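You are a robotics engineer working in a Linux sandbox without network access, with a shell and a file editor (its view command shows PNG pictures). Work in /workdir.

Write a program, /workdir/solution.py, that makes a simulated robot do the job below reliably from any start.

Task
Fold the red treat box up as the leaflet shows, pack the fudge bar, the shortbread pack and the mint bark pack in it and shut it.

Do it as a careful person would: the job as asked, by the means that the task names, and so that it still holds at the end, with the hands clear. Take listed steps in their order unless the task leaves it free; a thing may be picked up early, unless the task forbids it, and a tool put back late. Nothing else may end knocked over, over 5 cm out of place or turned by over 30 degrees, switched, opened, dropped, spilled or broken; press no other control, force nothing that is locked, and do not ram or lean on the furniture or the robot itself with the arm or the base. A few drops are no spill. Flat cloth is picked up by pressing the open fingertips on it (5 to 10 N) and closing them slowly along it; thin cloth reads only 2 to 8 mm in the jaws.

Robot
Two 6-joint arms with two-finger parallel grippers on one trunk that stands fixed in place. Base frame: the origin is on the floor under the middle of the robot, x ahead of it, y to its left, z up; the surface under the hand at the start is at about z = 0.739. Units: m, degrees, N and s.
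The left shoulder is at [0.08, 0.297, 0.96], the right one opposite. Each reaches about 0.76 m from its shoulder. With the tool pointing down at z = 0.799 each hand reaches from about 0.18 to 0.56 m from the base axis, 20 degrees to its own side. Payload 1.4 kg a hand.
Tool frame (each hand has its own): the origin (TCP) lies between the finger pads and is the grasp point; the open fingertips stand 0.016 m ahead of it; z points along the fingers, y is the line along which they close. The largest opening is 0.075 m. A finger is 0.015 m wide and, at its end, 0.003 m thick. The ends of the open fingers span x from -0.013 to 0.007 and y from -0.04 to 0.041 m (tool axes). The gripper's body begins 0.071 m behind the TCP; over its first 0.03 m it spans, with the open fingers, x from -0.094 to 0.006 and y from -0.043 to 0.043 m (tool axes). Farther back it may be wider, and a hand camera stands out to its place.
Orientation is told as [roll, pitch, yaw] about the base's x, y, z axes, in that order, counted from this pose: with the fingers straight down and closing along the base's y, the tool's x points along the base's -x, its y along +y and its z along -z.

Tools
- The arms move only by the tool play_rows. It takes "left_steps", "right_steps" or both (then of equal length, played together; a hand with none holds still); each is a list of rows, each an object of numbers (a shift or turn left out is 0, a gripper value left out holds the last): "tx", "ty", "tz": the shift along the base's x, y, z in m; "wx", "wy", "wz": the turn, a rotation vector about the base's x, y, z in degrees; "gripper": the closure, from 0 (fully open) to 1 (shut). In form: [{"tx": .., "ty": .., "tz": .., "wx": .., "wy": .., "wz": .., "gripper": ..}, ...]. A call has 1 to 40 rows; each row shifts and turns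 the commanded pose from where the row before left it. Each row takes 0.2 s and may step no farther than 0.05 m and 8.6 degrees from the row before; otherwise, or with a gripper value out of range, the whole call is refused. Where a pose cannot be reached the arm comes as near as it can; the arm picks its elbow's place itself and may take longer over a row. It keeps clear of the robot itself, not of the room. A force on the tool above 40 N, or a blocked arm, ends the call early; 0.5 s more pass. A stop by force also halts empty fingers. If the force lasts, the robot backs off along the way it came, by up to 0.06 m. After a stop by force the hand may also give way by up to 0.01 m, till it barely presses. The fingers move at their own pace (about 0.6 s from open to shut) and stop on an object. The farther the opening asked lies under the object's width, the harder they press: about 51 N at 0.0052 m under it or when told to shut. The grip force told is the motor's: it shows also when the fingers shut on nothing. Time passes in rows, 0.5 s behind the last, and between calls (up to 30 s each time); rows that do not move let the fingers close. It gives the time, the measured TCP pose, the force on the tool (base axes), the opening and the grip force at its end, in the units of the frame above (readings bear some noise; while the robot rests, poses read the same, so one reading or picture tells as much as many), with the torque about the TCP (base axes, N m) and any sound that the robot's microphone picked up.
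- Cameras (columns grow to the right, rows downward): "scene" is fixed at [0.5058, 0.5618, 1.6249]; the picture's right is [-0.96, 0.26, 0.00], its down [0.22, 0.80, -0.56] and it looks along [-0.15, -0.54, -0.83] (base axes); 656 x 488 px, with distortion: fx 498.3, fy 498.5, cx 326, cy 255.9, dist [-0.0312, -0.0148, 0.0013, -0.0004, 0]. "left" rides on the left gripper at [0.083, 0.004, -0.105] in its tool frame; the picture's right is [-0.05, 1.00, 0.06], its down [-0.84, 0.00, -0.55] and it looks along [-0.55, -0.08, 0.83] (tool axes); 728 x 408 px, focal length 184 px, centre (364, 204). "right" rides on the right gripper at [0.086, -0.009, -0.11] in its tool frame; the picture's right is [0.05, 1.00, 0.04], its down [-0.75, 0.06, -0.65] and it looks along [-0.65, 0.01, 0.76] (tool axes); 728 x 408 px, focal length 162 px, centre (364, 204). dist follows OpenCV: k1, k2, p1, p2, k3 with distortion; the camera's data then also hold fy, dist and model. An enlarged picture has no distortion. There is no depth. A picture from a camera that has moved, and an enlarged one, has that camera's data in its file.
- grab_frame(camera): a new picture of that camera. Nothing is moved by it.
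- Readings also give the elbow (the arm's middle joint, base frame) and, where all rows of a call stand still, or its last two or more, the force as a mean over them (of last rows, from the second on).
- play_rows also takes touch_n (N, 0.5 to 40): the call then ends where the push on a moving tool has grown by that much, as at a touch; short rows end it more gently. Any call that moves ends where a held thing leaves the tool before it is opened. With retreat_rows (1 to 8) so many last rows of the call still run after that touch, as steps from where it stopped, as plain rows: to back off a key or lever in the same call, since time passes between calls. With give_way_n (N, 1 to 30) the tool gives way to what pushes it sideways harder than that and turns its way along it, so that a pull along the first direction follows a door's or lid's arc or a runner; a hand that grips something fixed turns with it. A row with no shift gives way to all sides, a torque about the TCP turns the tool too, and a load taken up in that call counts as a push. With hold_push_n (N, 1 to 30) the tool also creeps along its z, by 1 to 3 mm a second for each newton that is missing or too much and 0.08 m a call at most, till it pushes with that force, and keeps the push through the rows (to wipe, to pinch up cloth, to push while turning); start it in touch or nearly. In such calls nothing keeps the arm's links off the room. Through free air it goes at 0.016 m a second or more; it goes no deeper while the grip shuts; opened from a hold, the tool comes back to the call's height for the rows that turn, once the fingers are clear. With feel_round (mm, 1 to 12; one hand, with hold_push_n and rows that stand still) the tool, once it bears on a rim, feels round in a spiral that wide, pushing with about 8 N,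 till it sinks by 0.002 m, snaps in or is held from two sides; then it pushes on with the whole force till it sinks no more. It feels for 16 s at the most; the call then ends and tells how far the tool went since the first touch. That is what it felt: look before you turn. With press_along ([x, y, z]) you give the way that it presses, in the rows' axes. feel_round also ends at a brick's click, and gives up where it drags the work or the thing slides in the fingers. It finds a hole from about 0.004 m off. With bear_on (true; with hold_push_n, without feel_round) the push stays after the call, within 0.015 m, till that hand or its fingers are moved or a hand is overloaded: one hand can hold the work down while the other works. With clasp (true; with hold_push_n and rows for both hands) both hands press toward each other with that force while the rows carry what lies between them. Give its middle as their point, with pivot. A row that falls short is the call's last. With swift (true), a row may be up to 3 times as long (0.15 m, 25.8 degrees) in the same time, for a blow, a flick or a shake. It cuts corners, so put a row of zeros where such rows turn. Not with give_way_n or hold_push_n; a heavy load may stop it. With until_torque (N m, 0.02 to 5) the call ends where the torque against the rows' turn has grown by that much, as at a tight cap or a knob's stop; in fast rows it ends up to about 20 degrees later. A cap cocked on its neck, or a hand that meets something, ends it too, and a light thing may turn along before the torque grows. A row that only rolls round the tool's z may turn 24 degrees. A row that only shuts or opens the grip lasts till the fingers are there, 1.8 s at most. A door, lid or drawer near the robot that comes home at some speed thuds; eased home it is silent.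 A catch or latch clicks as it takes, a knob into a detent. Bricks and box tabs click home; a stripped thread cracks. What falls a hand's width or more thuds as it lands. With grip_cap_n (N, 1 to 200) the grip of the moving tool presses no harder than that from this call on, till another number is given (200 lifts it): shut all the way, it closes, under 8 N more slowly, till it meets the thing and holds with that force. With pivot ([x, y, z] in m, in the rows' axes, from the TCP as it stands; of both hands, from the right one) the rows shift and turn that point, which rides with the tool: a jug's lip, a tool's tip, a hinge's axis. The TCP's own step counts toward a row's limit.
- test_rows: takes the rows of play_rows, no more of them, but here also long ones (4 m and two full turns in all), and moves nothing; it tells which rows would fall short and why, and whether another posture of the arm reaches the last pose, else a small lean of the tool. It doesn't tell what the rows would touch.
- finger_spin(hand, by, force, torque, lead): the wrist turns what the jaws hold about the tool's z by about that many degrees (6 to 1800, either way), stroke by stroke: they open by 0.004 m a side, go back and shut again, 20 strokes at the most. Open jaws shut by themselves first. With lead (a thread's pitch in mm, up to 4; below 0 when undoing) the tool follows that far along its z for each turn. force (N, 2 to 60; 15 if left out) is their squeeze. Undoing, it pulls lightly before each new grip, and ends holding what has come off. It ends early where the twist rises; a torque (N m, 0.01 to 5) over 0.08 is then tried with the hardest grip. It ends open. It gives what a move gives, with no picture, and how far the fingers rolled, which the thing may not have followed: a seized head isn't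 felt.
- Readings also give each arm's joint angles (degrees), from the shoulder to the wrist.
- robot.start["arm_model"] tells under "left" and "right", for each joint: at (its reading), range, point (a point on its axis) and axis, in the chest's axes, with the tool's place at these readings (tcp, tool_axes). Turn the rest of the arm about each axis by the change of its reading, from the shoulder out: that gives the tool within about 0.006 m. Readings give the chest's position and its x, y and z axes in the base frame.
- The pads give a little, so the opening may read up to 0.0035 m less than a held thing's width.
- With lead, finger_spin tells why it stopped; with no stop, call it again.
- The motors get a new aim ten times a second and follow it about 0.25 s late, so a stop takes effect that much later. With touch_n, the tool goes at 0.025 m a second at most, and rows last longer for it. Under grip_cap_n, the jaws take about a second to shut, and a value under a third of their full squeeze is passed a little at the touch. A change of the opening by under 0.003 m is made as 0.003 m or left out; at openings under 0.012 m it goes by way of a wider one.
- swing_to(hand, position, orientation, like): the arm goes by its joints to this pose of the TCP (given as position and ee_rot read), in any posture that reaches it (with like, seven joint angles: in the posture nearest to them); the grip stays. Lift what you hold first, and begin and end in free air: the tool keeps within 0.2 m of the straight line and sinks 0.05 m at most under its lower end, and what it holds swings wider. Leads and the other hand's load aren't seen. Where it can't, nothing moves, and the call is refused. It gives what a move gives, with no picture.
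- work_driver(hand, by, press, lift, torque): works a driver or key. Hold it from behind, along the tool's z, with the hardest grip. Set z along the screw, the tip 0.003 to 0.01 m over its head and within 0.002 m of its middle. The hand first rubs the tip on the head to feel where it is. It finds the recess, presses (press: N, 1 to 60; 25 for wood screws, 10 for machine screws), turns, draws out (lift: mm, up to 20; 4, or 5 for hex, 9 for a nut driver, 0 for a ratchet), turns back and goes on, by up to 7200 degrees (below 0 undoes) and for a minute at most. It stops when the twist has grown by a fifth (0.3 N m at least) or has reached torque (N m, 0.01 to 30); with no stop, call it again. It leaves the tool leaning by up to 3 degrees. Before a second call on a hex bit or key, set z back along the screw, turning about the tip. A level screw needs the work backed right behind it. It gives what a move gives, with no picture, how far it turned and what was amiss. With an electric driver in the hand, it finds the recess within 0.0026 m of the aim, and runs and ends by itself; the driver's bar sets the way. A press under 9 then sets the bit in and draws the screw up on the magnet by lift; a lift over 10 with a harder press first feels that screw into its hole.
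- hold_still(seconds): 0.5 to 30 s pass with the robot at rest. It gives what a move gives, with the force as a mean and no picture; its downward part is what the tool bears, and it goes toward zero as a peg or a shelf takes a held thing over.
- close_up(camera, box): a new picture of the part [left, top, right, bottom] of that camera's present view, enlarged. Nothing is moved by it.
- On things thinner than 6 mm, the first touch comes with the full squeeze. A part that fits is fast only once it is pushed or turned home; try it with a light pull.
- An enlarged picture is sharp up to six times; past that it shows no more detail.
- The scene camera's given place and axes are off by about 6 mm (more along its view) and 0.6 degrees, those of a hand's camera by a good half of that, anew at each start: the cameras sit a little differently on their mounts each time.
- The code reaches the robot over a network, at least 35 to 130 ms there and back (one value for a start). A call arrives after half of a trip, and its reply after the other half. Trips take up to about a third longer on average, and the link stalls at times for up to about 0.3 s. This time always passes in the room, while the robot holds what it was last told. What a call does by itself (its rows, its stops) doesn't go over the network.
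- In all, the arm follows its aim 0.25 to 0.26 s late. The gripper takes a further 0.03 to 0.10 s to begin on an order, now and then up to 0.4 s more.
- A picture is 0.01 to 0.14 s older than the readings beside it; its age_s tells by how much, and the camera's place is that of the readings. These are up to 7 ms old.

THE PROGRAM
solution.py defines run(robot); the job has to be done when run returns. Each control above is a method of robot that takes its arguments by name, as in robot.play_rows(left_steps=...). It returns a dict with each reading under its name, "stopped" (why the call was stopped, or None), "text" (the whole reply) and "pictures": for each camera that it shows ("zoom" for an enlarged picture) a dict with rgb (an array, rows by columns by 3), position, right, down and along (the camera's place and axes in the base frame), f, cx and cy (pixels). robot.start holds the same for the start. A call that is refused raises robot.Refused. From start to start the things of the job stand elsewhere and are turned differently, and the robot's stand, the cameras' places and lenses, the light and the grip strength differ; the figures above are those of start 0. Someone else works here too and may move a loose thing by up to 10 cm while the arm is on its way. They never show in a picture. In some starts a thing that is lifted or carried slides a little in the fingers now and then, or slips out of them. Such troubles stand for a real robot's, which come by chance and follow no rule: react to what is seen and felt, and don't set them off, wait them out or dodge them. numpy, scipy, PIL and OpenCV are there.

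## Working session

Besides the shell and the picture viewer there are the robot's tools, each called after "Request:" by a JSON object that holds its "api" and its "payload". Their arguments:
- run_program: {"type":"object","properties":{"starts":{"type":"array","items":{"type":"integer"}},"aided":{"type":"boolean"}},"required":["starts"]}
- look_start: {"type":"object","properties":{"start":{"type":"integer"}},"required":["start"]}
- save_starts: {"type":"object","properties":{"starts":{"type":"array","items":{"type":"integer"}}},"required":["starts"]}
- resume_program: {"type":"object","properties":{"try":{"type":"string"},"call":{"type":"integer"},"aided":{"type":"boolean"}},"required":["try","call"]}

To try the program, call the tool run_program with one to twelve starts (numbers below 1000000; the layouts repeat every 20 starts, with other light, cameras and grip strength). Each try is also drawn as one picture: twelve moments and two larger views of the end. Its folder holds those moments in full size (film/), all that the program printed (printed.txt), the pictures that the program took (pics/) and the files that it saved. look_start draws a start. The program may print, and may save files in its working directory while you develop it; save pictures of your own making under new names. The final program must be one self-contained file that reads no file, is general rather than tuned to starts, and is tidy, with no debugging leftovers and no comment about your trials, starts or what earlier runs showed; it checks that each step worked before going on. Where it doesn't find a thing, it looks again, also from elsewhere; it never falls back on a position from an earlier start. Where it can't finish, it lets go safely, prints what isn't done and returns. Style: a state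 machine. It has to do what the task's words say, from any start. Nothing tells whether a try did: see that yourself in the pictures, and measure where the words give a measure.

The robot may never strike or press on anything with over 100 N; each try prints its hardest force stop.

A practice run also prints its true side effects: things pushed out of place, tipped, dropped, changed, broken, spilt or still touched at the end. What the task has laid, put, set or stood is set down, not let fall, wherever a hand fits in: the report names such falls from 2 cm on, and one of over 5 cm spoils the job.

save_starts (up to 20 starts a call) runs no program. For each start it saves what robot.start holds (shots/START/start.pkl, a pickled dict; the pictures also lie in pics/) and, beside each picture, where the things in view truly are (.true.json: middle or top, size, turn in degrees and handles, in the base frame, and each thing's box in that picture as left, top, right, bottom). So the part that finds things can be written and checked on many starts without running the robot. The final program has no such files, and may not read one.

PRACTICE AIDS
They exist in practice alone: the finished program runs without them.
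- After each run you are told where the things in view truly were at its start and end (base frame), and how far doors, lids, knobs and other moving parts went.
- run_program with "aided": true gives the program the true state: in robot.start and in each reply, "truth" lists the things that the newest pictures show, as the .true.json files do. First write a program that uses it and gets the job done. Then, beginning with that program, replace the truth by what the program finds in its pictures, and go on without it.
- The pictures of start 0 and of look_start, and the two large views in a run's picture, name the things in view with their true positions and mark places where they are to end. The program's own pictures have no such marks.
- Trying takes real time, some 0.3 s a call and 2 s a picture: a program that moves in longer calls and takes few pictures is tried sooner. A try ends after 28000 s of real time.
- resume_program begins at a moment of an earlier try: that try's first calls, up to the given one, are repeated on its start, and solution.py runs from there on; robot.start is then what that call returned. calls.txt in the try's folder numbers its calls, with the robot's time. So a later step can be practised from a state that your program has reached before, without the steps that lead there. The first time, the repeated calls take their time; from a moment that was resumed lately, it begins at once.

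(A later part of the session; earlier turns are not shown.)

```bash
cd /workdir && cat src/h_bench.py src/j_job.py
```

```text
def polar(arm, radius, azimuth, height):
    """Points round an arm's shoulder axis; the azimuth grows toward the arm's own side."""
    angle = np.radians(azimuth) * arm.chain.side
    x, y = arm.chain.root[0] + radius * np.cos(angle), arm.chain.root[1] + radius * np.sin(angle)
    return np.stack(np.broadcast_arrays(x, y, height), axis=-1)


class Bench:
    """The robot at its table: what is known of the things, and the moves and looks that all steps share."""

    def __init__(self, robot):
        self.robot = robot
        self.rig = Rig(robot)
        self.arms = self.rig.arms
        self.planner = Planner(self.arms)
        self.tracker = Tracker(self.arms, 0.74)
        self.overview = View(robot.start['pictures']['scene'])
        self.room = Room(self.level, 0.17)
        self.packs = {}
        self.parked = set()
        self.carried = {}

    @property
    def level(self):
        return self.tracker.box[2, 3] - HALF_CARD * MM

    @property
    def scene(self):
        return Scene(self.tracker.box, self.tracker.angles, self.packs, self.room)

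    def shoot(self, camera, points=None):
        """A new picture; of the scene camera, an enlarged one of the given points."""
        if camera in self.arms:
            reply = self.robot.grab_frame(camera=camera)
        else:
            low, high = np.zeros(2), self.overview.size
            if points is not None:
                pixels = self.overview.project(points)
                half = min((np.ptp(pixels, axis=0) / high).max() / 2 + 0.04, 0.5) * high
                middle = np.clip((pixels.min(axis=0) + pixels.max(axis=0)) / 2, half, high - half)
                low, high = middle - half, middle + half
            reply = self.robot.close_up(camera=camera, box=[round(float(edge)) for edge in (*low, *high)])
        return Sight(camera, reply['pictures'][camera if camera in self.arms else 'zoom'], self.tracker)

    def look(self, hands, doubts=(), whole=False, **options):
        """Fits the box to new pictures from the scene camera and from the given hands."""
        sights = [self.shoot('scene', None if whole else rim_points(self.tracker.frames()))]
        sights += [self.shoot(hand) for hand in hands]
        return self.tracker.observe(sights, doubts, **options), sights

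    def inspect(self, hand, doubts=()):
        """Looks at the box, from other places if need be, till its place and the first doubt are settled."""
        wanted = doubts[0] if doubts else ()
        for attempt in range(4):
            if attempt:
                rim = rim_points(self.tracker.frames())
                self.travel(hand, self.viewpoint(hand, np.r_[rim[::40], rim[moved_by(wanted)][::4]]))
            fit, _ = self.look([hand], doubts, whole=attempt > 1, lost=attempt > 2)
            if fit and all(fit.shows(crease) for crease in wanted):
                return
        raise Trouble('the box cannot be made out')

    def survey(self):
        """Finds the blank, the packs and what else is on the table, and gauges both arms on the blank."""
        sights = [Sight(camera, picture, self.tracker) for camera, picture in self.robot.start['pictures'].items()]
        known = self.tracker.observe(sights, lost=True)
        kept = sights if known else []
        hands = sorted(HANDS, key=lambda hand: -self.arms[hand].reading[1, 3] * self.arms[hand].chain.side)
        for azimuth, radius, roll in ((62, 0.32, -50), (25, 0.36, 40), (-8, 0.36, 70), (-20, 0.36, -60)):
            for hand in hands:
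                self.travel(hand, self.lookout(hand, azimuth, radius, roll), 0.0)
            fit, sights = self.look(HANDS, whole=True, lost=not known, drift=0.0005)
            if fit:
                known, kept = fit, kept + sights
        if not known:
            raise Trouble('the blank is nowhere to be seen')
        kept = [sight for sight in kept if sight.adapted]
        for name in PACK_HUES:
            self.note_pack(name, kept, apply(self.tracker.box, [0, 0.075, 0]), 0.66, 0.004)
        self.room = map_room(kept, self.scene)
        self.kept = kept  # DEV
        for hand in HANDS:
            self.park(OTHER[hand])
            for _ in range(6):
                self.travel(hand, self.viewpoint(hand, rim_points(self.tracker.frames())[::20], gauging=True))
                self.look([hand], drift=0.0005)

    def note_pack(self, name, sights, near, reach, cell=0.002):
        place, match = find_pack(name, sights, np.r_[near[:2], self.level], reach, cell)
        self.match = match  # DEV
        if match > 0.5:
            self.packs[name] = place
        return match > 0.5

    def spot_pack(self, name, hand, near, reach=0.14):
        """Looks for a pack near a place, from where the hand is."""
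        ground = plane_grid(np.r_[near[:2], self.level], 10, 0.018).reshape(-1, 3)
        sights = [self.shoot('scene', ground), self.shoot(hand)]
        for sight in sights:
            pixels = sight.project(ground)
            plain = sight.evidence(pixels) < -0.5
            if plain.sum() > 20:
                sight.table = commonest(sample(sight.rgb, pixels)[plain].astype(float))
        return self.note_pack(name, sights, near, reach)

    def seek_pack(self, name):
        """Looks for a pack all over the table."""
        self.packs.pop(name, None)
        for azimuth, roll in ((45, -40), (5, 40), (62, 30), (-20, -60)):
            for hand in HANDS:
                self.travel(hand, self.lookout(hand, azimuth, 0.35, roll))
            _, sights = self.look(HANDS, whole=True)
            if self.note_pack(name, sights, apply(self.tracker.box, [0, 0.075, 0]), 0.75, 0.004):
                return
        raise Trouble(f'the {name} is nowhere to be seen')

    def viewpoint(self, hand, points, gauging=False):
        """Joint angles from which a hand's camera sees the points; for gauging, where the arm is least known."""
        arm, random, count = self.arms[hand], self.planner.random, 5000
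        places = polar(arm, *random.uniform([0.22, -85, self.level + 0.07], [0.58, 50, self.level + 0.22], (count, 3)).T)
        tips = pose(random.choice(ANY_WAY, count), places)
        q, room = arm.joints_for(tips)
        q, cameras = q[room > 0.12], tips[room > 0.12] @ pose(None, [0, 0, -TIP]) @ arm.mount
        x, y, z = np.moveaxis(apply(inverse(cameras), points), -1, 0)
        ways = points - cameras[:, None, :3, 3]
        seen = (np.abs(x) < 1.6 * z) & (y > -z) & (y < 0.3 * z) & ~behind_trunk(cameras[:, None, :3, 3], ways)
        worth = (seen * np.minimum(0.25 / np.linalg.norm(ways, axis=-1), 1) ** (1 if gauging else 2)).mean(axis=1)
        q = q[np.argsort(-worth)[:len(q) // 3 if gauging else 60]]
        q = q[self.planner.clearances(self.scene, hand, q, arm.jaws).min(axis=-1) > 0.03]
        if not len(q):
            raise Trouble(f'the {hand} hand has nowhere to look from')
        return q[self.tracker.tip_spread(hand, q).argmax() if gauging else random.integers(min(len(q), 10))]

    def lookout(self, hand, azimuth, radius=0.32, roll=0):
        """Joint angles that hold a hand above all that stands on the table."""
        arm = self.arms[hand]
        attitude = turn(UP, azimuth * arm.chain.side) @ turn([0, 1, 0], -15) @ turn(UP, roll * arm.chain.side) @ TOOL_DOWN
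        q = arm.joints_for(pose(attitude, polar(arm, radius, azimuth, self.level + 0.28)))[0]
        return np.clip(q, arm.chain.low + 0.06, arm.chain.high - 0.06)

    def travel(self, hand, q, opening=None):
        opening = self.arms[hand].jaws if opening is None else opening
        self.parked.discard(hand)
        self.rig.swing(hand, self.planner.route(self.scene, hand, q, opening), opening)

    def park(self, hand):
        """Takes a hand up and aside, to where it hides least of the box from the scene camera."""
        if hand not in self.parked:
            arm, origin = self.arms[hand], self.overview.pose[:3, 3]
            rays = unit(rim_points(self.tracker.frames())[::8] - origin)
            places = [self.lookout(hand, azimuth, radius) for azimuth in (48, 32, 64) for radius in (0.3, 0.22)]
            self.travel(hand, min(places, key=lambda q: blocked(origin, rays, *body_spheres(arm, q, arm.jaws)).sum() // 5))
            self.parked.add(hand)

    def reach(self, part):
        stop = part.role.keys[0].stop(self.tracker.box, part.attitude)
        q, room = self.arms[part.hand].joints_for(stop.pose)
        if room < 0:
            raise Trouble(f'the {part.hand} hand cannot reach its place')
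        self.travel(part.hand, q, stop.opening)

    def approach(self, part):
        """Takes a hand to its first key, and makes sure from there that the box still lies as planned."""
        self.reach(part)
        before = self.tracker.box
        fit, _ = self.look([part.hand])
        if not fit:
            self.inspect(part.hand)
        moved = gap(before, self.tracker.box)
        if np.linalg.norm(moved[:3]) + 0.2 * abs(moved[5]) > 0.02:
            raise Trouble('the box has been moved')
        if not fit:
            self.reach(part)

    def do(self, part, *keys, settle=0, **options):
        self.rig.move({part.hand: [key.stop(self.tracker.box, part.attitude) for key in keys]}, **options)
        self.rig.settle(part.hand, tries=settle)

    def do_together(self, *pairs, **options):
        self.rig.move({part.hand: [key.stop(self.tracker.box, part.attitude)] for part, key in pairs}, **options)

    def let_go(self, hand):
        """Ends a hand's push, opens its jaws and draws it back along its fingers."""
        arm = self.arms[hand]
        T, opening = arm.tip_pose(arm.aim), min(max(arm.opening + 0.008, 0.03), FULL_OPENING)
        with suppress(Trouble):
            self.rig.move({hand: [Stop(T, arm.jaws), Stop(T, opening)]}, grip_cap_n=200)
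        with suppress(Trouble):
            self.rig.move({hand: [Stop(T @ pose(None, [0, 0, -0.06]), opening)]})

    def withdraw(self, hand):
        """Frees a hand from whatever it was at; a pack that it still holds goes back to where it lay."""
        arm, origin = self.arms[hand], self.carried.pop(hand, None)
        if origin is not None and arm.opening > 0.015:
            over = [pose(None, UP * (self.level + 0.1 - T[2, 3])) @ T for T in (arm.tip_pose(), origin)]
            with suppress(Trouble):
                self.rig.move({hand: [Stop(over[0], 0.0)]})
                self.travel(hand, arm.joints_for(over[1])[0], 0.0)
                self.rig.move({hand: [Stop(pose(None, UP * 0.004) @ origin, 0.0, speed=0.04)]})
        if hand not in self.parked:
            self.let_go(hand)


def raised_sides(scene):
    return [name for name in ('side+', 'side-') if scene.angles[name] > 55]


def footprint(scene):
    """Points of the card that are low enough to meet a pack."""
    frames = panel_frames(scene.box, scene.angles)
    middles = [apply(T, np.r_[np.mean(panel[3], axis=0), 0] * MM) for T, panel in zip(frames, PANELS.values())]
    points = np.r_[rim_points(frames)[::3], middles]
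    return points[points[:, 2] < scene.box[2, 3] + 0.03]


def pack_gap(places, tree):
    """How far a pack, or each of a stack of them, lies from the points in a tree."""
    return tree.query(apply(places, PACK_SPINE)[..., :2])[0].min(axis=-1) - PACK_HALF[1]


def rehearse(steps, scene):
    """How many of the steps can be done in a row, how well, and the points where card and hands come low."""
    count, merit, low = 0, 0.0, []
    with suppress(Trouble):
        for step in steps:
            for part in step.plan(scene):
                merit += part.merit
                low += [apply(key.stop(scene.box, part.attitude).pose, hand_spheres(key.opening * MM)[0]) for key in part.role.keys]
            count, scene = count + 1, scene.after(step.outcome)
    low = np.reshape(low, (-1, 3))
    return count, merit, low[low[:, 2] < scene.box[2, 3] + 0.04]


def working_places(scene):
    """Places for the box between the two arms, the likeliest first, each with the ground that is swept to get there."""
    facing = 0 if abs(heading(scene.box)) < 90 else 180
    offsets = sorted(itertools.product((0, -0.015, 0.015, -0.03, 0.03, 0.05), np.arange(-4, 5) * 0.03, (0, -7, 7, -14, 14)),
                     key=lambda offset: np.linalg.norm(np.divide(offset, [0.025, 0.06, 10])))
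    for out, along, angle in offsets:
        goal = pose(turn(UP, facing + angle), [0.4 + out, along - 0.03 * cos(facing), scene.box[2, 3]])
        if scene._replace(box=goal).supports(list(itertools.product((-65, 65), (-110, 290), [0]))):
            swept = np.concatenate([footprint(scene._replace(box=blend(scene.box, goal, s))) for s in np.linspace(0, 1, 12)])
            if scene.room.clearance((swept, 0)) > min(0.015, scene.room.clearance((footprint(scene), 0)) - 0.005):
                yield goal, swept


def rearrangement(bench, steps):
    """Steps that take the box to where most of the given ones can be done, and packs out of their way."""
    scene, options = bench.scene._replace(packs={}), []
    others = itertools.islice(working_places(scene), 40) if raised_sides(scene) else ()
    for goal, swept in itertools.chain([(scene.box, footprint(scene))], others):
        drags = [] if goal is scene.box else [Drag(bench, goal)]
        dragged, effort, _ = rehearse(drags, scene)
        if dragged == len(drags):
            count, merit, low = rehearse(steps, scene._replace(box=goal))
            needed = np.r_[swept, low]
            asides = [SetAside(bench, name, needed) for name, T in bench.packs.items()
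                      if pack_gap(T, KDTree(needed[:, :2])) < 0.015 and not Pack(bench, name).done()]
            options.append((count, merit + effort - 3 * len(drags) - 2 * len(asides), asides + drags))
            if sum(option[0] == len(steps) for option in options) >= 4:
                break
    rearrangement.debug = [(o[0], round(o[1]), len(o[2])) for o in options]  # DEV
    return max(options, key=lambda option: option[:2])[2]


def leaflet(bench):
    """The steps in the leaflet's order; of the two sides, the one that is easier to reach comes first."""
    signs = (('+', 1), ('-', -1))
    sides = [Fold(bench, 'fold a side wall up', 'side' + mark, (86.5 * sign, 0, 90 - 90 * sign), 49, (0, 28, -28, 55, -55), 94, 88, 35)
             for mark, sign in signs]
    sides.sort(key=lambda step: rehearse([step], bench.scene._replace(packs={}))[:2], reverse=True)
    return [*sides,
            *(Ear(bench, 'fold a front ear in', 'front ear' + mark) for mark, _ in signs),
            Fold(bench, 'ease the inner wall off the table', 'inner', (0, -144, -90), 50, (0, 20, -20), 90, 8, 26),
            Front(bench),
            *(Ear(bench, 'fold a back ear in', 'back ear' + mark) for mark, _ in signs),
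            *(Fold(bench, 'fold a lid wing up', 'wing' + mark, (82.2 * sign, 240, 90 - 90 * sign), 40.6, (0, 22, -22), 100, 90)
              for mark, sign in signs),
            Fold(bench, 'fold the lid flap up', 'flap', (0, 313.8, 90), 40.2, (0, 22, -22), 56, 46),
            Lift(bench), Stand(bench), *(Pack(bench, name) for name in PACK_HUES), Shut(bench)]


class Job:
    """The state machine. Each state is a method that returns the next state, or None at the end."""

    def __init__(self, robot):
        self.bench = Bench(robot)
        self.agenda = None
        self.parts = []

    def survey(self):
        self.bench.survey()
        self.agenda = leaflet(self.bench)
        return self.choose

    def choose(self):
        while self.agenda and self.agenda[0].done():
            self.agenda.pop(0)
        if not self.agenda or self.agenda[0].tried >= self.agenda[0].tries or self.agenda[0].troubles >= 8:
            return self.leave
        return self.plan

    def plan(self):
        step = self.agenda[0]
        step.prepare()
        try:
            self.parts = step.plan(self.bench.scene)
        except Trouble as trouble:
            if step.remedies >= 3:
                print(f'Cannot {step.title}: {trouble}.')
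                return self.leave
            return self.rearrange
        return self.rearrange if sum(part.merit for part in self.parts) < -12 and not step.remedies else self.act

    def rearrange(self):
        step = self.agenda[0]
        step.remedies += 1
        self.agenda[:0] = step.remedy(self.agenda)
        return self.choose

    def act(self):
        for hand in HANDS:
            if [part.hand for part in self.parts] != [hand]:
                self.bench.park(hand)
        try:
            self.agenda[0].act(*self.parts)
        except Outdated:
            self.agenda[0].troubles += 1
            return self.choose
        return self.check

    def check(self):
        doubts = self.agenda[0].doubts()
        for helper in self.parts[1:]:
            self.bench.park(helper.hand)
        if doubts is not None:
            self.bench.inspect(self.parts[0].hand, doubts)
        return self.choose

    def recover(self):
        if self.agenda is None:
            return self.leave
        self.agenda[0].troubles += 1
        for part in self.parts:
            self.bench.withdraw(part.hand)
        return self.check if self.parts and self.agenda[0].troubles < 8 else self.choose

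    def leave(self):
        for hand in HANDS:
            with suppress(Trouble):
                self.bench.withdraw(hand)
                self.bench.park(hand)
        if self.agenda != []:
            print('Not done:', '; '.join(step.title for step in self.agenda) if self.agenda else 'the whole job')

    def run(self, state):
        while state:
            try:
                state = state()
            except (Trouble, self.bench.robot.Refused) as trouble:
                print(f'Setback: {trouble}.')
                state = None if state == self.leave else self.recover


def run(robot):
    job = Job(robot)
    job.run(job.survey)
```

```bash
cd /workdir && sed -n 1,340p src/i_steps.py
```

```text
def side_of(name):
    return 1 if name.endswith('+') else -1


class Step:
    """One step of the job: plan() only reckons; act() moves the robot and looks at what came of it."""
    tries = 3

    def __init__(self, bench, title, outcome=()):
        self.bench, self.title, self.outcome = bench, title, dict(outcome)
        self.tried = self.troubles = self.remedies = 0

    def angle(self, crease):
        return self.bench.tracker.angles[crease]

    def prepare(self):
        """Finds out what plan() needs to know."""

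    def remedy(self, agenda):
        """Steps that make this one possible."""
        return rearrangement(self.bench, [step for step in agenda if step.outcome])


class Pinch:
    """One round of a fold. One fingertip pins the card down inside the crease; the other one, beyond
    the flap's edge, is tilted up and closed so that it takes the edge along."""
    PRESS = 22

    def __init__(self, fold, shift, start):
        self.fold, self.start, self.flat = fold, start, start < 7
        self.frame = fold.crease @ pose(None, [0, shift, 0])
        self.out = self.frame[:3, 0]
        self.level, self.pull = (-3, 5) if self.flat else (-1, 3)
        self.inset = min(69 - fold.length * cos(start) - HALF_CARD * sin(start), fold.length + 1)
        self.pin = apply(self.frame, [-self.inset, 0, 0])
        self.slip = np.zeros(3)

    def key(self, height=HALF_CARD, pull=0, press=0, tilt=None, angle=None, opening=75, speed=0.04, squeeze=0):
        return Key(self.pin + self.slip + UP * height, opening, -pull * self.out - press * UP,
                   turn(-self.frame[:3, 1], self.level if tilt is None else tilt), self.out,
                   {self.fold.name: self.start if angle is None else angle}, speed, squeeze)

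    def strut(self, tilt, squeeze=0):
        """The key at a tilt, with the jaws as wide as the flap that is caught between them allows."""
        length = self.fold.length
        rise = sin(self.start - self.level) + self.inset * (sin(tilt) - sin(self.level)) / length
        against_jaws = min(asin(rise), max(70, self.start))
        opening = min(75, self.inset * cos(tilt) + length * cos(against_jaws) + HALF_CARD * sin(against_jaws))
        return self.key(HALF_CARD, self.pull, self.PRESS, tilt, tilt + against_jaws, opening, 0.02, squeeze)

    def closed(self):
        """The key at which the fully tilted jaws have bent the flap as far as they should."""
        tilt, length, inset = self.fold.tilt, self.fold.length, self.inset - self.slip @ self.out
        most = 86 + tilt if inset * sin(tilt) < 17 else 90 + tilt + asin((inset * cos(tilt) - 2) / length)
        angle = min(self.fold.overbend, most)
        opening = (inset * sin(angle) + 3) / sin(angle - tilt) if angle > 90 + tilt else \
            inset * cos(tilt) + length * cos(angle - tilt) + HALF_CARD
        return self.key(HALF_CARD, 4, self.PRESS, tilt, angle, opening, squeeze=1)


class Fold(Step):
    """Folds a flap up from the table with one hand. Card springs back, so it takes some rounds."""
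    tries = 9

    def __init__(self, bench, title, name, crease, length, shifts, goal, enough, tilt=36):
        super().__init__(bench, title, {name: enough + 2})
        self.name, self.length, self.shifts, self.enough, self.tilt = name, length, shifts, enough, tilt
        self.crease = pose(turn(UP, crease[2]), [*crease[:2], 0])
        self.overbend = min(goal / 0.64 + 24, 172)
        self.near_misses = 0

    def done(self):
        return self.angle(self.name) > self.enough * (1 - 0.025 * self.near_misses)

    def plan(self, scene):
        roles = []
        for shift in self.shifts:
            pinch = Pinch(self, shift, max(scene.angles[self.name], 0))
            if scene.supports([pinch.pin]):
                keys = [pinch.key(62, tilt=5), pinch.key(pull=pinch.pull, press=pinch.PRESS), pinch.strut(self.tilt), pinch.closed()]
                roles.append(Role(keys, across(pinch.out, (0, -10, -20, -30)), np.tile([0, 0.5, 1.5, 4], 2) + abs(shift) / 50,
                                  (self.name, 'inner', 'top'), stroke=pinch))
        return self.bench.planner.solo(scene, roles)

    def act(self, work):
        bench, pinch = self.bench, work.role.stroke
        target = work.role.keys[0].stop(bench.tracker.box, work.attitude).pose
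        way = gap(bench.arms[work.hand].tip_pose(), target)
        if np.linalg.norm(way[:3]) < 0.04 and np.linalg.norm(way[3:]) < 0.3:
            bench.reach(work)
        else:
            bench.approach(work)
        self.tried += 1
        self.near_misses += pinch.start > 0.75 * self.enough
        bench.do(work, pinch.key(8, speed=0.08), settle=2)
        landed = self.pin_place(work)
        with suppress(Trouble):
            bench.do(work, pinch.key(-1, speed=0.02), pinch.key(press=pinch.PRESS))
            landed = self.pin_place(work)
            bench.do(work, pinch.strut(pinch.level, 12)._replace(force=-pinch.PRESS * UP),
                     grip_cap_n=12 if pinch.flat else 4, rest=4 if pinch.flat else 7)
            if pinch.flat:
                self.break_crease(work, pinch)
            else:
                self.bend_on(work, pinch)
        pinch.slip = self.pin_place(work) - landed
        jaws = (inverse(bench.tracker.box) @ bench.arms[work.hand].tip_pose())[:3, 1]
        tilt = min(self.tilt, asin(jaws[2] * np.sign(jaws @ pinch.out)))
        bench.do(work, pinch.key(press=14, tilt=tilt, opening=bench.arms[work.hand].opening / MM),
                 pinch.key(press=14, tilt=8), pinch.key(tilt=8), pinch.key(62, tilt=8, speed=0.08), grip_cap_n=200)
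        bench.tracker.expect({self.name: min(1.5 * pinch.start + 15, self.enough + 4)})

    def doubts(self):
        ears = [name for name in CREASES if PANELS[name][0] == self.name and self.angle(self.name) > 60]
        return [{self.name: (0, self.enough + 35)}] + [{ear: (-60, 16)} for ear in ears]

    def pin_place(self, work):
        arm = self.bench.arms[work.hand]
        T = inverse(self.bench.tracker.box) @ arm.tip_pose()
        return (T[:3, 3] - T[:3, 1] * np.sign(T[:3, 1] @ work.role.stroke.out) * arm.opening / 2) / MM * [1, 1, 0]

    def break_crease(self, work, pinch):
        """Tilts so slowly that the jaws, under their capped force, never lose the edge."""
        keys = [pinch.strut(tilt, 12) for tilt in np.linspace(pinch.level, self.tilt, 10)]
        stride = (self.tilt - pinch.level) / 9
        shares = stride / 12 - np.diff([key.opening for key in keys])
        seconds = np.maximum(1, np.floor(shares / shares.sum() * 43)) * Rig.ROW_S
        self.bench.do(work, keys[0])
        self.bench.do(work, *[key._replace(speed=math.radians(stride) * 0.12 / s) for key, s in zip(keys[1:], seconds)])

    def bend_on(self, work, pinch):
        """Tilts with the jaws just on the edge, then closes them bit by bit while the flap gives way."""
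        arm, caught = self.bench.arms[work.hand], self.pin_place(work)
        if pinch.start > 35:
            pinch.inset = (pinch.frame[:3, 3] - caught) @ pinch.out
        else:
            pinch.inset += arm.opening / MM + 1.5 - pinch.strut(pinch.level).opening
        arm.jaws = arm.opening
        self.bench.do(work, *[pinch.strut(tilt, 2.5) for tilt in np.linspace(pinch.level, self.tilt, 7)[1:]], grip_cap_n=200)
        before, tilted = np.inf, self.pin_place(work)
        while pinch.closed().opening + 2 < arm.opening / MM < before - 2:
            before = arm.opening / MM
            inset = pinch.inset - (self.pin_place(work) - caught) @ pinch.out
            if before > inset * cos(self.tilt) + self.length * cos(50):
                break
            pinch.slip = self.pin_place(work) - tilted
            key = pinch.closed()
            self.bench.do(work, key._replace(opening=max(before - 12, key.opening)), rest=3, grip_cap_n=18)


def side_holds(scene, name, places, lean, cost=0.0):
    """Roles that clamp a side wall, leaning out a little, and press it on the table."""
    sign, wide = side_of(name), min(75, 22 + 98 * abs(cos(scene.angles[name] + lean)))

    def key(v, height, opening, press=0, out=lean):
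        turned = turn([0, sign, 0], out)
        return Key([sign * 86.5, v, 0] + turned[:, 2] * height, opening, -press * UP, turned,
                   angles={} if opening else {name: 90 - out})
    return [Role([key(v, 75, wide), key(v, 24, wide), key(v, 24, 0), key(v, 24, 0, 12, 0), key(v, 24, 0, 12)],
                 across([1, 0, 0], (0, 15, -15, 30, -30, -45)), np.tile([0, 0.5, 0.5, 2, 2, 4], 2) + cost,
                 (name, 'front ear' + name[-1], 'back ear' + name[-1]), 90)
            for v in places if scene.supports([(sign * 75, v, 0)])]


def hold_side(bench, part):
    keys = part.role.keys
    bench.approach(part)
    bench.do(part, keys[1], settle=2)
    bench.do(part, keys[2], grip_cap_n=200, rest=3)
    bench.do(part, keys[-1])


FLOOR_HOLDS = [Role([Key((u, -52, 75)), Key((u, -52, 10)), Key((u, -52, 2), force=(0, 0, -18), speed=0.02)],
                    ANY_WAY[::2], abs(u) / 40 + 3 * (1 + ANY_WAY[::2, 2, 2])) for u in (-40, 0, 40)]


def hold_floor(bench, part):
    _, near, pressed = part.role.keys
    bench.approach(part)
    bench.do(part, near, pressed._replace(force=(0, 0, -3)), pressed)


def leave_floor(bench, part):
    above, near, pressed = part.role.keys
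    bench.do(part, pressed._replace(force=(0, 0, 0)), near, above)


class Ear(Step):
    """One hand holds a side wall; a fingertip of the other sweeps its ear far in, so that it rests square."""

    def __init__(self, bench, title, name):
        super().__init__(bench, title, {name: 82})
        self.name = name

    def done(self):
        return self.angle(self.name) > 78 - 4 * self.tried

    def key(self, angle, scene, up=0, now=None, push=0.0):
        T = panel_poses({**scene.angles, self.name: angle})[self.name]
        at = np.array([side_of(self.name) * 113, -128 if 'front' in self.name else 128, -6]) * MM
        return Key(apply(T, at) / MM + UP * up, force=T[:3, 2] * push, angles={self.name: angle if now is None else now}, speed=0.05)

    def plan(self, scene):
        start = scene.angles[self.name]
        arc = [self.key(angle, scene, push=angle / 103) for angle in np.linspace(start, 155, 7)]
        keys = [self.key(start - 35, scene, 45, start), self.key(start - 35, scene, 0, start), *arc,
                self.key(115, scene), self.key(85, scene), self.key(68, scene, 0, 90), self.key(68, scene, 45, 90)]
        upright = ANY_WAY[overhang(ANY_WAY, unit(arc[-1].force * [1, 1, 0])) < 12]
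        sweep = Role(keys[:2] + arc[3::3] + keys[-1:], upright, 4 * (1 + upright[:, 2, 2]), (self.name,), stroke=keys)
        places = (70, 40) if 'front' in self.name else (-70, -40)
        return self.bench.planner.duet(scene, [sweep], side_holds(scene, PANELS[self.name][0], places, 3))

    def act(self, work, holder):
        bench, keys = self.bench, work.role.stroke
        hold_side(bench, holder)
        bench.approach(work)
        self.tried += 1
        bench.do(work, *keys[1:9], rest=1)
        bench.do(work, *keys[9:])
        bench.tracker.expect(self.outcome)
        bench.let_go(holder.hand)

    def doubts(self):
        return [{self.name: (-50, 130)}]


class Roll:
    """The stroke that raises the front wall, rolls the inner wall over the ears and presses its tabs home."""
    LEAN = 22

    def __init__(self, sign, raised, bent):
        self.sign = sign
        if raised + bent < 45:
            edge = self.wall_point(raised, bent, 47, -HALF_CARD)
            self.down = [self.key(edge + [0, -25, 25], raised, bent, -36), self.key([0, edge[1] - 10, 0], raised, bent, -36)]
            self.rise = [self.key([0, edge[1] + 8, 0], raised, bent, -36, (2, 0))]
        else:
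            self.down = [self.key(self.wall_point(raised, bent, 28, -35) + UP * 30, raised, bent, -30),
                         self.key(self.wall_point(raised, bent, 28, -16), raised, bent, -30)]
            self.rise = []
        self.rise += [self.face(wall, max(bent, fold), reach, tilt, force) for wall, fold, reach, tilt, force in (
            (8, 22, 32, -36, (2, 1)), (20, 34, 30, -36, (2, 1.5)), (40, 30, 28, -34, (1.5, 0.7)),
            (60, 28, 28, -30, (1.5, 0.3)), (78, 28, 28, -28, (1.5, 0))) if wall > min(raised, 70)]
        self.over = [self.face(90, max(bent, 35), 28, -28, (1, 0), 6)]
        self.over += [self.span(*values) for values in (
            (42, 28, -120, -28, (1, -1), 12), (65, 28, -114, -28, (1, -3), 18), (90, 29, -108, -26, (0.5, -4)),
            (110, 31, -102, -22, (0, -4)), (130, 32, -96, -14, (0, -3)), (145, 38, -94, -6, (-1, -4))) if values[0] > bent - 10]
        self.over += [self.key([0, -69, 10], 90, 160, 0, (-1, -4), self.LEAN, 25)]
        self.role = Role([*self.down, self.rise[-1], self.span(90, 29, -108, -26, (0.5, -4)), self.over[-1],
                          self.palm(25, squeeze=10), self.palm(0, 24, height=115)],
                         across([0, -sign, 0], [0])[:1], 0.0,
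                         ('front', 'top', 'inner', 'front ear+', 'front ear-', 'side+', 'side-'), 110, self)

    @staticmethod
    def wall_point(raised, bent, reach, off):
        T = panel_poses({'front': raised, 'top': bent / 2, 'inner': bent / 2})['inner']
        return apply(T, np.array([0, -147.5 - reach, off]) * MM) / MM

    def key(self, at, raised, bent, tilt, force=(0, 0), lean=0, opening=0):
        return Key(np.add(at, [self.sign * 50, 0, 0]), opening, (0, *force), turn([-1, 0, 0], tilt) @ turn([0, -self.sign, 0], lean),
                   (0, -1, 0), {'front': raised, 'top': bent / 2, 'inner': bent / 2}, 0.03)

    def face(self, raised, bent, reach, tilt, force, lean=0):
        """The shut fingers on the inner wall's outer face."""
        return self.key(self.wall_point(raised, bent, reach, -4), raised, bent, tilt, force, lean)

    def span(self, bent, reach, outside, tilt, force, lean=LEAN):
        """One finger on the inner wall, the other one outside the front wall."""
        at = self.wall_point(90, bent, reach, -3)
        return self.key(at, 90, bent, tilt, force, lean, min(75, (at[1] - outside) / cos(tilt)))

    def palm(self, press, opening=10, squeeze=0, height=52):
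        """The jaws round the double wall, and the corner of the gripper's body on its top."""
        return Key((-69 * self.sign, -88.2, height), opening, -press * UP, turn([0, -self.sign, 0], self.LEAN),
                   angles={'front': 90, 'top': 90, 'inner': 90}, speed=0.03, squeeze=squeeze, contact=(-94, 0, -83))


class Front(Step):
    tries = 4

    def __init__(self, bench):
        locked = 'front', 'top', 'inner', 'front ear+', 'front ear-', 'side+', 'side-'
        super().__init__(bench, 'raise the front wall and roll the inner wall over', dict.fromkeys(locked, 90))
        self.clicked = False

    def done(self):
        locked = self.angle('front') > 82 and self.angle('top') + self.angle('inner') > 165
        if locked:
            self.bench.tracker.firm = self.outcome
        return locked

    def plan(self, scene):
        angles = scene.angles
        rolls = [Roll(sign, max(angles['front'], 0), angles['top'] + angles['inner']).role for sign in (1, -1)]
        holds = [role for held, free in (('side+', 'side-'), ('side-', 'side+')) if angles[free] > min(84, angles[held] - 1)
                 for role in side_holds(scene, held, (75, 45), 4, 0.5 * (angles[held] > angles[free]))]
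        return self.bench.planner.duet(scene, rolls, holds)

    def act(self, work, holder):
        bench, roll = self.bench, work.role.stroke
        hold_side(bench, holder)
        bench.approach(work)
        self.tried += 1
        bench.do(work, roll.down[1], settle=2)
        bench.do(work, *roll.rise)
        bench.do(holder, holder.role.keys[3])
        clicks = bench.rig.clicks
        for key in roll.over:
            bench.do(work, key)
        for _ in range(3):
            with suppress(Trouble):
                bench.do(work, roll.palm(2, squeeze=10), rest=3)
                bench.do(work, roll.palm(25, squeeze=10), roll.palm(25, 12), rest=3)
            if bench.rig.clicks >= clicks + 2:
                break
        self.clicked = bench.rig.clicks > clicks
        bench.do(work, roll.palm(0, 12), roll.palm(0, 24), roll.palm(0, 24, height=115)._replace(speed=0.06))
        bench.tracker.expect(self.outcome)
        bench.let_go(holder.hand)

    def doubts(self):
        if self.clicked:
            return [{'front': (40, 96)}]
        return [{'front': (0, 96), 'top': (0, 96), 'inner': (0, 96)}]


class Lift(Step):
    """Breaks the back wall's crease: one hand holds the floor down, the other lifts the lid by a wing."""

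    def __init__(self, bench):
        super().__init__(bench, 'crease the back wall', {'back': 16})

    def done(self):
        return self.angle('back') + self.angle('lid') > 9

    def plan(self, scene):
        def key(name, back, opening=0, up=0, push=0.0):
            angles = {'back': back, 'lid': 0, name: 90}
```

```bash
cd /workdir && sed -n 341,652p src/i_steps.py
```

```text
            poses = panel_poses(angles)
            at = apply(poses[name], np.array([side_of(name) * 111.2, 270, 0]) * MM) / MM
            return Key(at + UP * up, opening, poses['lid'][:3, 2] * push, angles=angles, contact=(0, 0, -7))
        roles, start = [], max(scene.angles['back'] + scene.angles['lid'], 0)
        for name in ('wing+', 'wing-'):
            wide = min(75, 22 + 82 * abs(cos(scene.angles[name])))
            keys = [key(name, start, wide, 50), key(name, start, wide), key(name, start),
                    *(key(name, back, push=1.5) for back in np.linspace(13, 62, 5)),
                    key(name, 40), key(name, 18), key(name, 18, wide), key(name, 18, wide, 50)]
            roles.append(Role(keys, across([1, 0, 0], [0])[:1], 0.0, (name, 'flap', 'lid'), 80))
        return self.bench.planner.duet(scene, roles, FLOOR_HOLDS)

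    def act(self, work, holder):
        bench, keys = self.bench, work.role.keys
        hold_floor(bench, holder)
        bench.approach(work)
        self.tried += 1
        bench.do(work, keys[1], settle=2)
        bench.do(work, keys[2], grip_cap_n=14, rest=4)
        bench.do(work, *keys[3:8])
        bench.do(work, *keys[8:10])
        bench.do(work, *keys[10:], grip_cap_n=200)
        bench.tracker.expect(self.outcome)
        leave_floor(bench, holder)

    def doubts(self):
        return [{'back': (0, 60)}]


def lid_key(back, lid, from_edge=20, push=0.0, off=0, up=0, speed=0.05):
    """The shut fingers behind the lid: under its edge while it lies back, on its outer face once it stands."""
    T = panel_poses({'back': back, 'lid': lid})['lid']
    turned = turn([1, 0, 0], np.interp(back + lid, [20, 70, 110, 160], [-42, -34, -20, -15]))
    if back + lid < 80:
        at = apply(T, np.array([0, 315, -2]) * MM) / MM + turned @ [0, 4 + off, -from_edge]
    else:
        at = apply(T, np.array([0, 314 - from_edge, -4 - off]) * MM) / MM
    return Key(at + UP * up, 0, T[:3, 2] * push, turned, angles={'back': back, 'lid': lid}, speed=speed)


def lid_role(keys, stroke):
    return Role(keys, across([0, 1, 0], (0, 15, -15)), np.tile([0, 1, 1], 2), ('lid', 'flap', 'wing+', 'wing-'), 60, stroke)


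class Stand(Step):
    """Pushes the back wall upright, and the lid a little beyond, while the other hand holds the floor down."""

    def __init__(self, bench):
        super().__init__(bench, 'raise the back wall', {'back': 38, 'lid': 8})

    def done(self):
        return self.tried > 0 and self.angle('back') + self.angle('lid') > 30

    def plan(self, scene):
        back, lid = scene.angles['back'], scene.angles['lid']
        up = [lid_key(back, lid, off=35, up=10), lid_key(back, lid, off=14)]
        for total, push in zip(np.linspace(back + lid + 5, 118, 8), [0.7] * 7 + [1.4]):
            up.append(lid_key(min(total - lid, 90), max(lid, total - 90), push=push))
        down = [lid_key(80, 15), lid_key(55, 12), lid_key(35, 10), lid_key(22, 5, off=10), lid_key(22, 5, off=35, up=10)]
        return self.bench.planner.duet(scene, [lid_role(up + down, (up, down))], FLOOR_HOLDS)

    def act(self, work, holder):
        bench, (up, down) = self.bench, work.role.stroke
        hold_floor(bench, holder)
        bench.approach(work)
        self.tried += 1
        bench.do(work, *up[1:])
        bench.do(work, *down)
        bench.tracker.expect(self.outcome)
        leave_floor(bench, holder)

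    def doubts(self):
        return [{'back': (5, 85), 'lid': (-5, 35)}]


class Shut(Step):
    """One hand pushes the lid over; an upright finger of the other steers its flap in like a shoehorn."""
    HALF_SHUT = 71

    def __init__(self, bench):
        super().__init__(bench, 'shut the lid', {'back': 88, 'lid': 92, 'flap': 88})

    def done(self):
        return self.angle('back') > 80 and self.angle('back') + self.angle('lid') > 175 and self.angle('flap') > 70

    @staticmethod
    def horn(v, height=55, push=0.0, lean=12, speed=0.03):
        return Key((0, v, height), 0, (0, push, 0), turn([1, 0, 0], lean), angles={'back': 88, 'lid': 72}, speed=speed)

    @staticmethod
    def bear(lid, push, forward=0.0, **options):
        key = lid_key(90, lid, 88, push, speed=0.02, **options)
        return key._replace(force=key.force + [0, -forward, 0])

    def plan(self, scene):
        back, lid, tuck = scene.angles['back'], scene.angles['lid'], 0.065 * (100 - scene.angles['flap'])
        over = [lid_key(back, lid, off=35, up=10), lid_key(back, lid, off=14)]
        over += [lid_key(*values, push=0.7) for values in ((back + 8, lid, 22), (65, lid + 3, 26), (85, lid + 8, 30), (90, 28, 30),
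                                                          (90, 42, 27), (90, 56, 24), (90, 64, 50), (90, self.HALF_SHUT, 88))]
        stop = [self.horn(-135, 60, lean=45), self.horn(-98, 34, lean=45)]
        sweep = [self.horn(-135, 58, lean=20, speed=0.06), self.horn(-125, lean=4, speed=0.06),
                 self.horn(-100, push=tuck / 2, lean=4), self.horn(-79, push=tuck)]
        pusher = lid_role(over + [self.bear(self.HALF_SHUT, 1)] * 4 + [self.bear(90, 8)], over)
        horn = Role(stop[:1] + stop[1:] * (len(over) - 1) + sweep + sweep[-1:], across([0, 1, 0], (0, -15)),
                    np.tile([0, 1], 2), ('flap', 'lid'), 80, (stop, sweep))
        return self.bench.planner.duet(scene, [pusher], [horn], together=True)

    def act(self, work, horn):
        bench, over, (stop, sweep) = self.bench, work.role.stroke, horn.role.stroke
        bench.approach(horn)
        bench.do(horn, stop[1], settle=1)
        bench.reach(work)
        self.tried += 1
        bench.do(work, *over[1:], settle=2)
        bench.do(horn, stop[0], *sweep[:2], settle=2)
        bench.do_together((work, self.bear(self.HALF_SHUT, 1, 0.5)), (horn, sweep[2]), rest=2)
        bench.do_together((work, self.bear(self.HALF_SHUT, 1.5, 1.2)), (horn, sweep[3]), rest=2)
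        bench.rig.settle(horn.hand, tries=3)
        for lid, push in ((75, 2.5), (80, 3.5), (86, 4.5)):
            bench.do(work, self.bear(lid, push, 1.2), rest=2)
        bench.do_together((work, self.bear(89, 5)), (horn, self.horn(-95, 60)), rest=2)
        bench.do(horn, self.horn(-110, 100))
        bench.tracker.expect(self.outcome)
        bench.park(horn.hand)
        bench.do(work, self.bear(90, 14, 3, off=-2.5), rest=2)
        bench.do(work, self.bear(90, 0), self.bear(90, 0, up=50))
        bench.park(work.hand)

    def doubts(self):
        return [{'back': (33, 93), 'lid': (2, 97)}, {'flap': (0, 100)}]


class Carry(Step):
    """Takes a pack across its width, gently, and sets it down at one of the places that goals() offers."""
    tries = 6
    WIDTH = 41
    GRASPS = (0, 0),

    def __init__(self, bench, title, name):
        super().__init__(bench, title)
        self.name = name

    def prepare(self):
        if self.name not in self.bench.packs:
            self.bench.seek_pack(self.name)

    def key(self, at, height, opening=WIDTH, cant=0, turned=np.eye(3), speed=0.06):
        return Key((*at[:2], height + opening / 2 * abs(sin(cant))), opening, turned=turned, speed=speed,
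                   squeeze=opening * (opening == self.WIDTH), contact=(0, 0, -7))

    def plan(self, scene):
        T, rest = inverse(scene.box) @ scene.packs[self.name], scene.without(self.name)
        at, leans, roles = T[:3, 3] / MM, np.array([0, 10, -10, 20, -20, 30, -30, -40, -48, -56, -63]), []
        for skew, cant in self.GRASPS:
            held = T[:3, :3] @ turn(UP, skew)
            jaws = held @ turn([1, 0, 0], cant)
            pick = Role([self.key(at, 75, 72), self.key(at, 10, 72 if skew else 64, cant), self.key(at, 10, cant=cant), self.key(at, 85)],
                        across(jaws[:, 1], leans, -jaws[:, 2]), np.tile(np.abs(leans) / 20, 2) + (abs(skew) + abs(cant)) / 10)
            hands = [hand for hand in HANDS if self.bench.planner.parts(rest, hand, pick)]
            for goal, cost in self.goals(scene, hands) if hands and len(roles) < 100 else ():
                for half_turn in (0, 180):
                    to, turned = goal[:3, 3] / MM, goal[:3, :3] @ turn(UP, half_turn) @ held.T
                    put = [self.key(to, height, opening, cant, turned, speed) for height, opening, speed in (
                        (85, self.WIDTH, 0.06), (23, self.WIDTH, 0.06), (10 + to[2], self.WIDTH, 0.02), (10 + to[2], 47, 0.02), (92, 47, 0.06))]
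                    roles.append(pick._replace(keys=pick.keys + put, cost=pick.cost + cost, stroke=held))
        return self.bench.planner.solo(rest, sorted(roles, key=lambda role: role.cost.min()))

    def act(self, work):
        bench, arm, keys = self.bench, self.bench.arms[work.hand], work.role.keys
        bench.reach(work)
        planned = bench.packs.pop(self.name)
        if not bench.spot_pack(self.name, work.hand, planned[:3, 3]):
            raise Trouble(f'the {self.name} is not where it was')
        moved = inverse(planned) @ bench.packs[self.name]
        if np.linalg.norm(moved[:2, 3]) > 0.004 or abs(moved[1, 0]) > 0.06:
            raise Outdated
        self.tried += 1
        del bench.packs[self.name]
        bench.do(work, keys[1], settle=2)
        bench.do(work, keys[2], grip_cap_n=5, rest=8)
        self.check_grip(arm)
        bench.carried[work.hand] = keys[2].stop(bench.tracker.box, work.attitude).pose
        bench.do(work, keys[3], carrying=True, rest=1)
        self.check_grip(arm)
        corners = np.array(list(itertools.product((-0.042, 0, 0.042), (-0.01, 0.01), [0]))) @ work.role.stroke.T @ work.attitude
        above = arm.joints_for(keys[4].stop(bench.tracker.box, work.attitude).pose)[0]
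        route = bench.planner.route(bench.scene, work.hand, above, arm.opening, corners - [0, 0, 0.007])
        bench.rig.swing(work.hand, route, 0.0, carrying=True)
        self.arrive(work)
        self.check_grip(arm)
        bench.do(work, keys[4], keys[5], settle=2, carrying=True)
        bench.do(work, keys[6], rest=1)
        del bench.carried[work.hand]
        arm.jaws = arm.opening + 0.007
        bench.do(work, keys[7]._replace(opening=arm.jaws / MM), grip_cap_n=200, rest=2)
        bench.do(work, keys[8]._replace(opening=arm.jaws / MM))
        bench.spot_pack(self.name, work.hand, arm.tip_pose()[:3, 3], 0.08)

    def check_grip(self, arm):
        if not 0.03 < arm.opening < 0.056:
            raise Trouble(f'the {self.name} is not in the jaws')

    def arrive(self, work):
        """Makes sure of the place before the pack is lowered."""

    def doubts(self):
        return None


class Pack(Carry):
    SLOTS = 54, 3, -47

    def __init__(self, bench, name):
        super().__init__(bench, f'pack the {name}', name)

    def done(self):
        if self.name not in self.bench.packs:
            return False
        return np.abs((inverse(self.bench.tracker.box) @ self.bench.packs[self.name])[:2, 3]).max() < 0.066

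    def goals(self, scene, hands):
        others = [(inverse(scene.box) @ T)[:2, 3] / MM for T in scene.without(self.name).packs.values()]
        slot = max(self.SLOTS, key=lambda v: min([math.dist((0, v), other) for other in others] + [40]))
        return [(pose(None, np.array([0, slot, 2]) * MM), 0.0)]

    def arrive(self, work):
        self.bench.look([work.hand])

    def remedy(self, agenda):
        return [SetAside(self.bench, self.name, footprint(self.bench.scene))]


class SetAside(Carry):
    """Moves a pack to a free and handy place on the table, clear of the given points."""
    GRASPS = (0, 0), (22, 0), (-22, 0), (0, 12), (0, -12), (24, 12), (24, -12), (-24, 12), (-24, -12)

    def __init__(self, bench, name, needed):
        super().__init__(bench, f'move the {name} aside', name)
        self.needed = KDTree(needed[:, :2])
        self.origin = bench.packs[name][:3, 3]

    def done(self):
        T = self.bench.packs.get(self.name)
        return self.tried > 0 and T is not None and np.linalg.norm(T[:3, 3] - self.origin) > 0.01 and pack_gap(T, self.needed) > 0.015

    def goals(self, scene, hands):
        room, goals = scene.room, []
        spots = Room.cells(room.level)[ndimage.distance_transform_edt(room.bare) * Room.CELL > 0.08]
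        for hand in hands:
            ways = spots - self.bench.arms[hand].chain.root
            radius, azimuth = np.hypot(ways[:, 0], ways[:, 1]), np.arctan2(ways[:, 1], ways[:, 0])
            places = pose(spin(2, azimuth), spots)
            gaps = [pack_gap(places, self.needed)] + [pack_gap(places, KDTree(apply(T, PACK_SPINE)[:, :2])) - PACK_HALF[1]
                                                      for T in scene.without(self.name).packs.values()]
            costs = (shortfall(np.min(gaps, axis=0) - 0.025, 0.025) + 30 * np.maximum(np.abs(radius - 0.4) - 0.07, 0)
                     + 4 * np.linalg.norm(spots - self.origin, axis=1))
            for _ in range(8):
                if np.isfinite(costs).any():
                    best = costs.argmin()
                    goals.append((inverse(scene.box) @ places[best] @ pose(None, UP * 2 * MM), costs[best]))
                    costs[np.linalg.norm(spots - spots[best], axis=1) < 0.04] = np.inf
        return goals

    def remedy(self, agenda):
        return []


class Drag(Step):
    """Takes the box by a raised side wall to where both hands can work on it."""

    def __init__(self, bench, goal):
        super().__init__(bench, 'draw the box into reach')
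        self.goal = goal

    def done(self):
        miss = gap(self.bench.tracker.box, self.goal)
        return self.tried > 1 or self.tried > 0 and np.linalg.norm(miss[:2]) < 0.015 and abs(miss[5]) < 0.07

    def plan(self, scene):
        whole = inverse(scene.box) @ self.goal

        def key(name, v, share, reach, opening, lift=0):
            T = blend(np.eye(4), whole, share)
            at = apply(T @ poses[name], np.array([side_of(name) * (86.5 + reach), v, 0]) * MM) / MM
            return Key(at + UP * lift, opening, turned=T[:3, :3])
        roles, poses = [], panel_poses(scene.angles)
        for v, name in itertools.product((60, 10, -45), raised_sides(scene)):
            wall = poses[name][:3, :3]
            keys = [key(name, v, 0, 75, 30), key(name, v, 0, 28, 30), key(name, v, 0, 28, 0),
                    *(key(name, v, share, 28, 0, 3) for share in np.linspace(0, 1, 4)),
                    key(name, v, 1, 28, 0), key(name, v, 1, 28, 30), key(name, v, 1, 75, 30)]
            roles.append(Role(keys, across(wall[:, 2], (0, 15, -15, 30, -30, -45), -side_of(name) * wall[:, 0]),
                              np.tile([0, 0.5, 0.5, 1.5, 1.5, 3], 2) + (60 - v) / 70, tuple(PANELS)))
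        return self.bench.planner.solo(scene, roles)

    def act(self, work):
        bench, keys = self.bench, work.role.keys
        bench.approach(work)
        self.tried += 1
        bench.do(work, keys[1], settle=1)
        bench.do(work, keys[2], grip_cap_n=200, rest=2)
        if bench.arms[work.hand].opening < 0.0008:
            raise Trouble('the side wall is not in the jaws')
        bench.do(work, *keys[3:-2])
        bench.do(work, *keys[-2:])
        bench.tracker.box = self.goal

    def doubts(self):
        return []

    def remedy(self, agenda):
        return []
```

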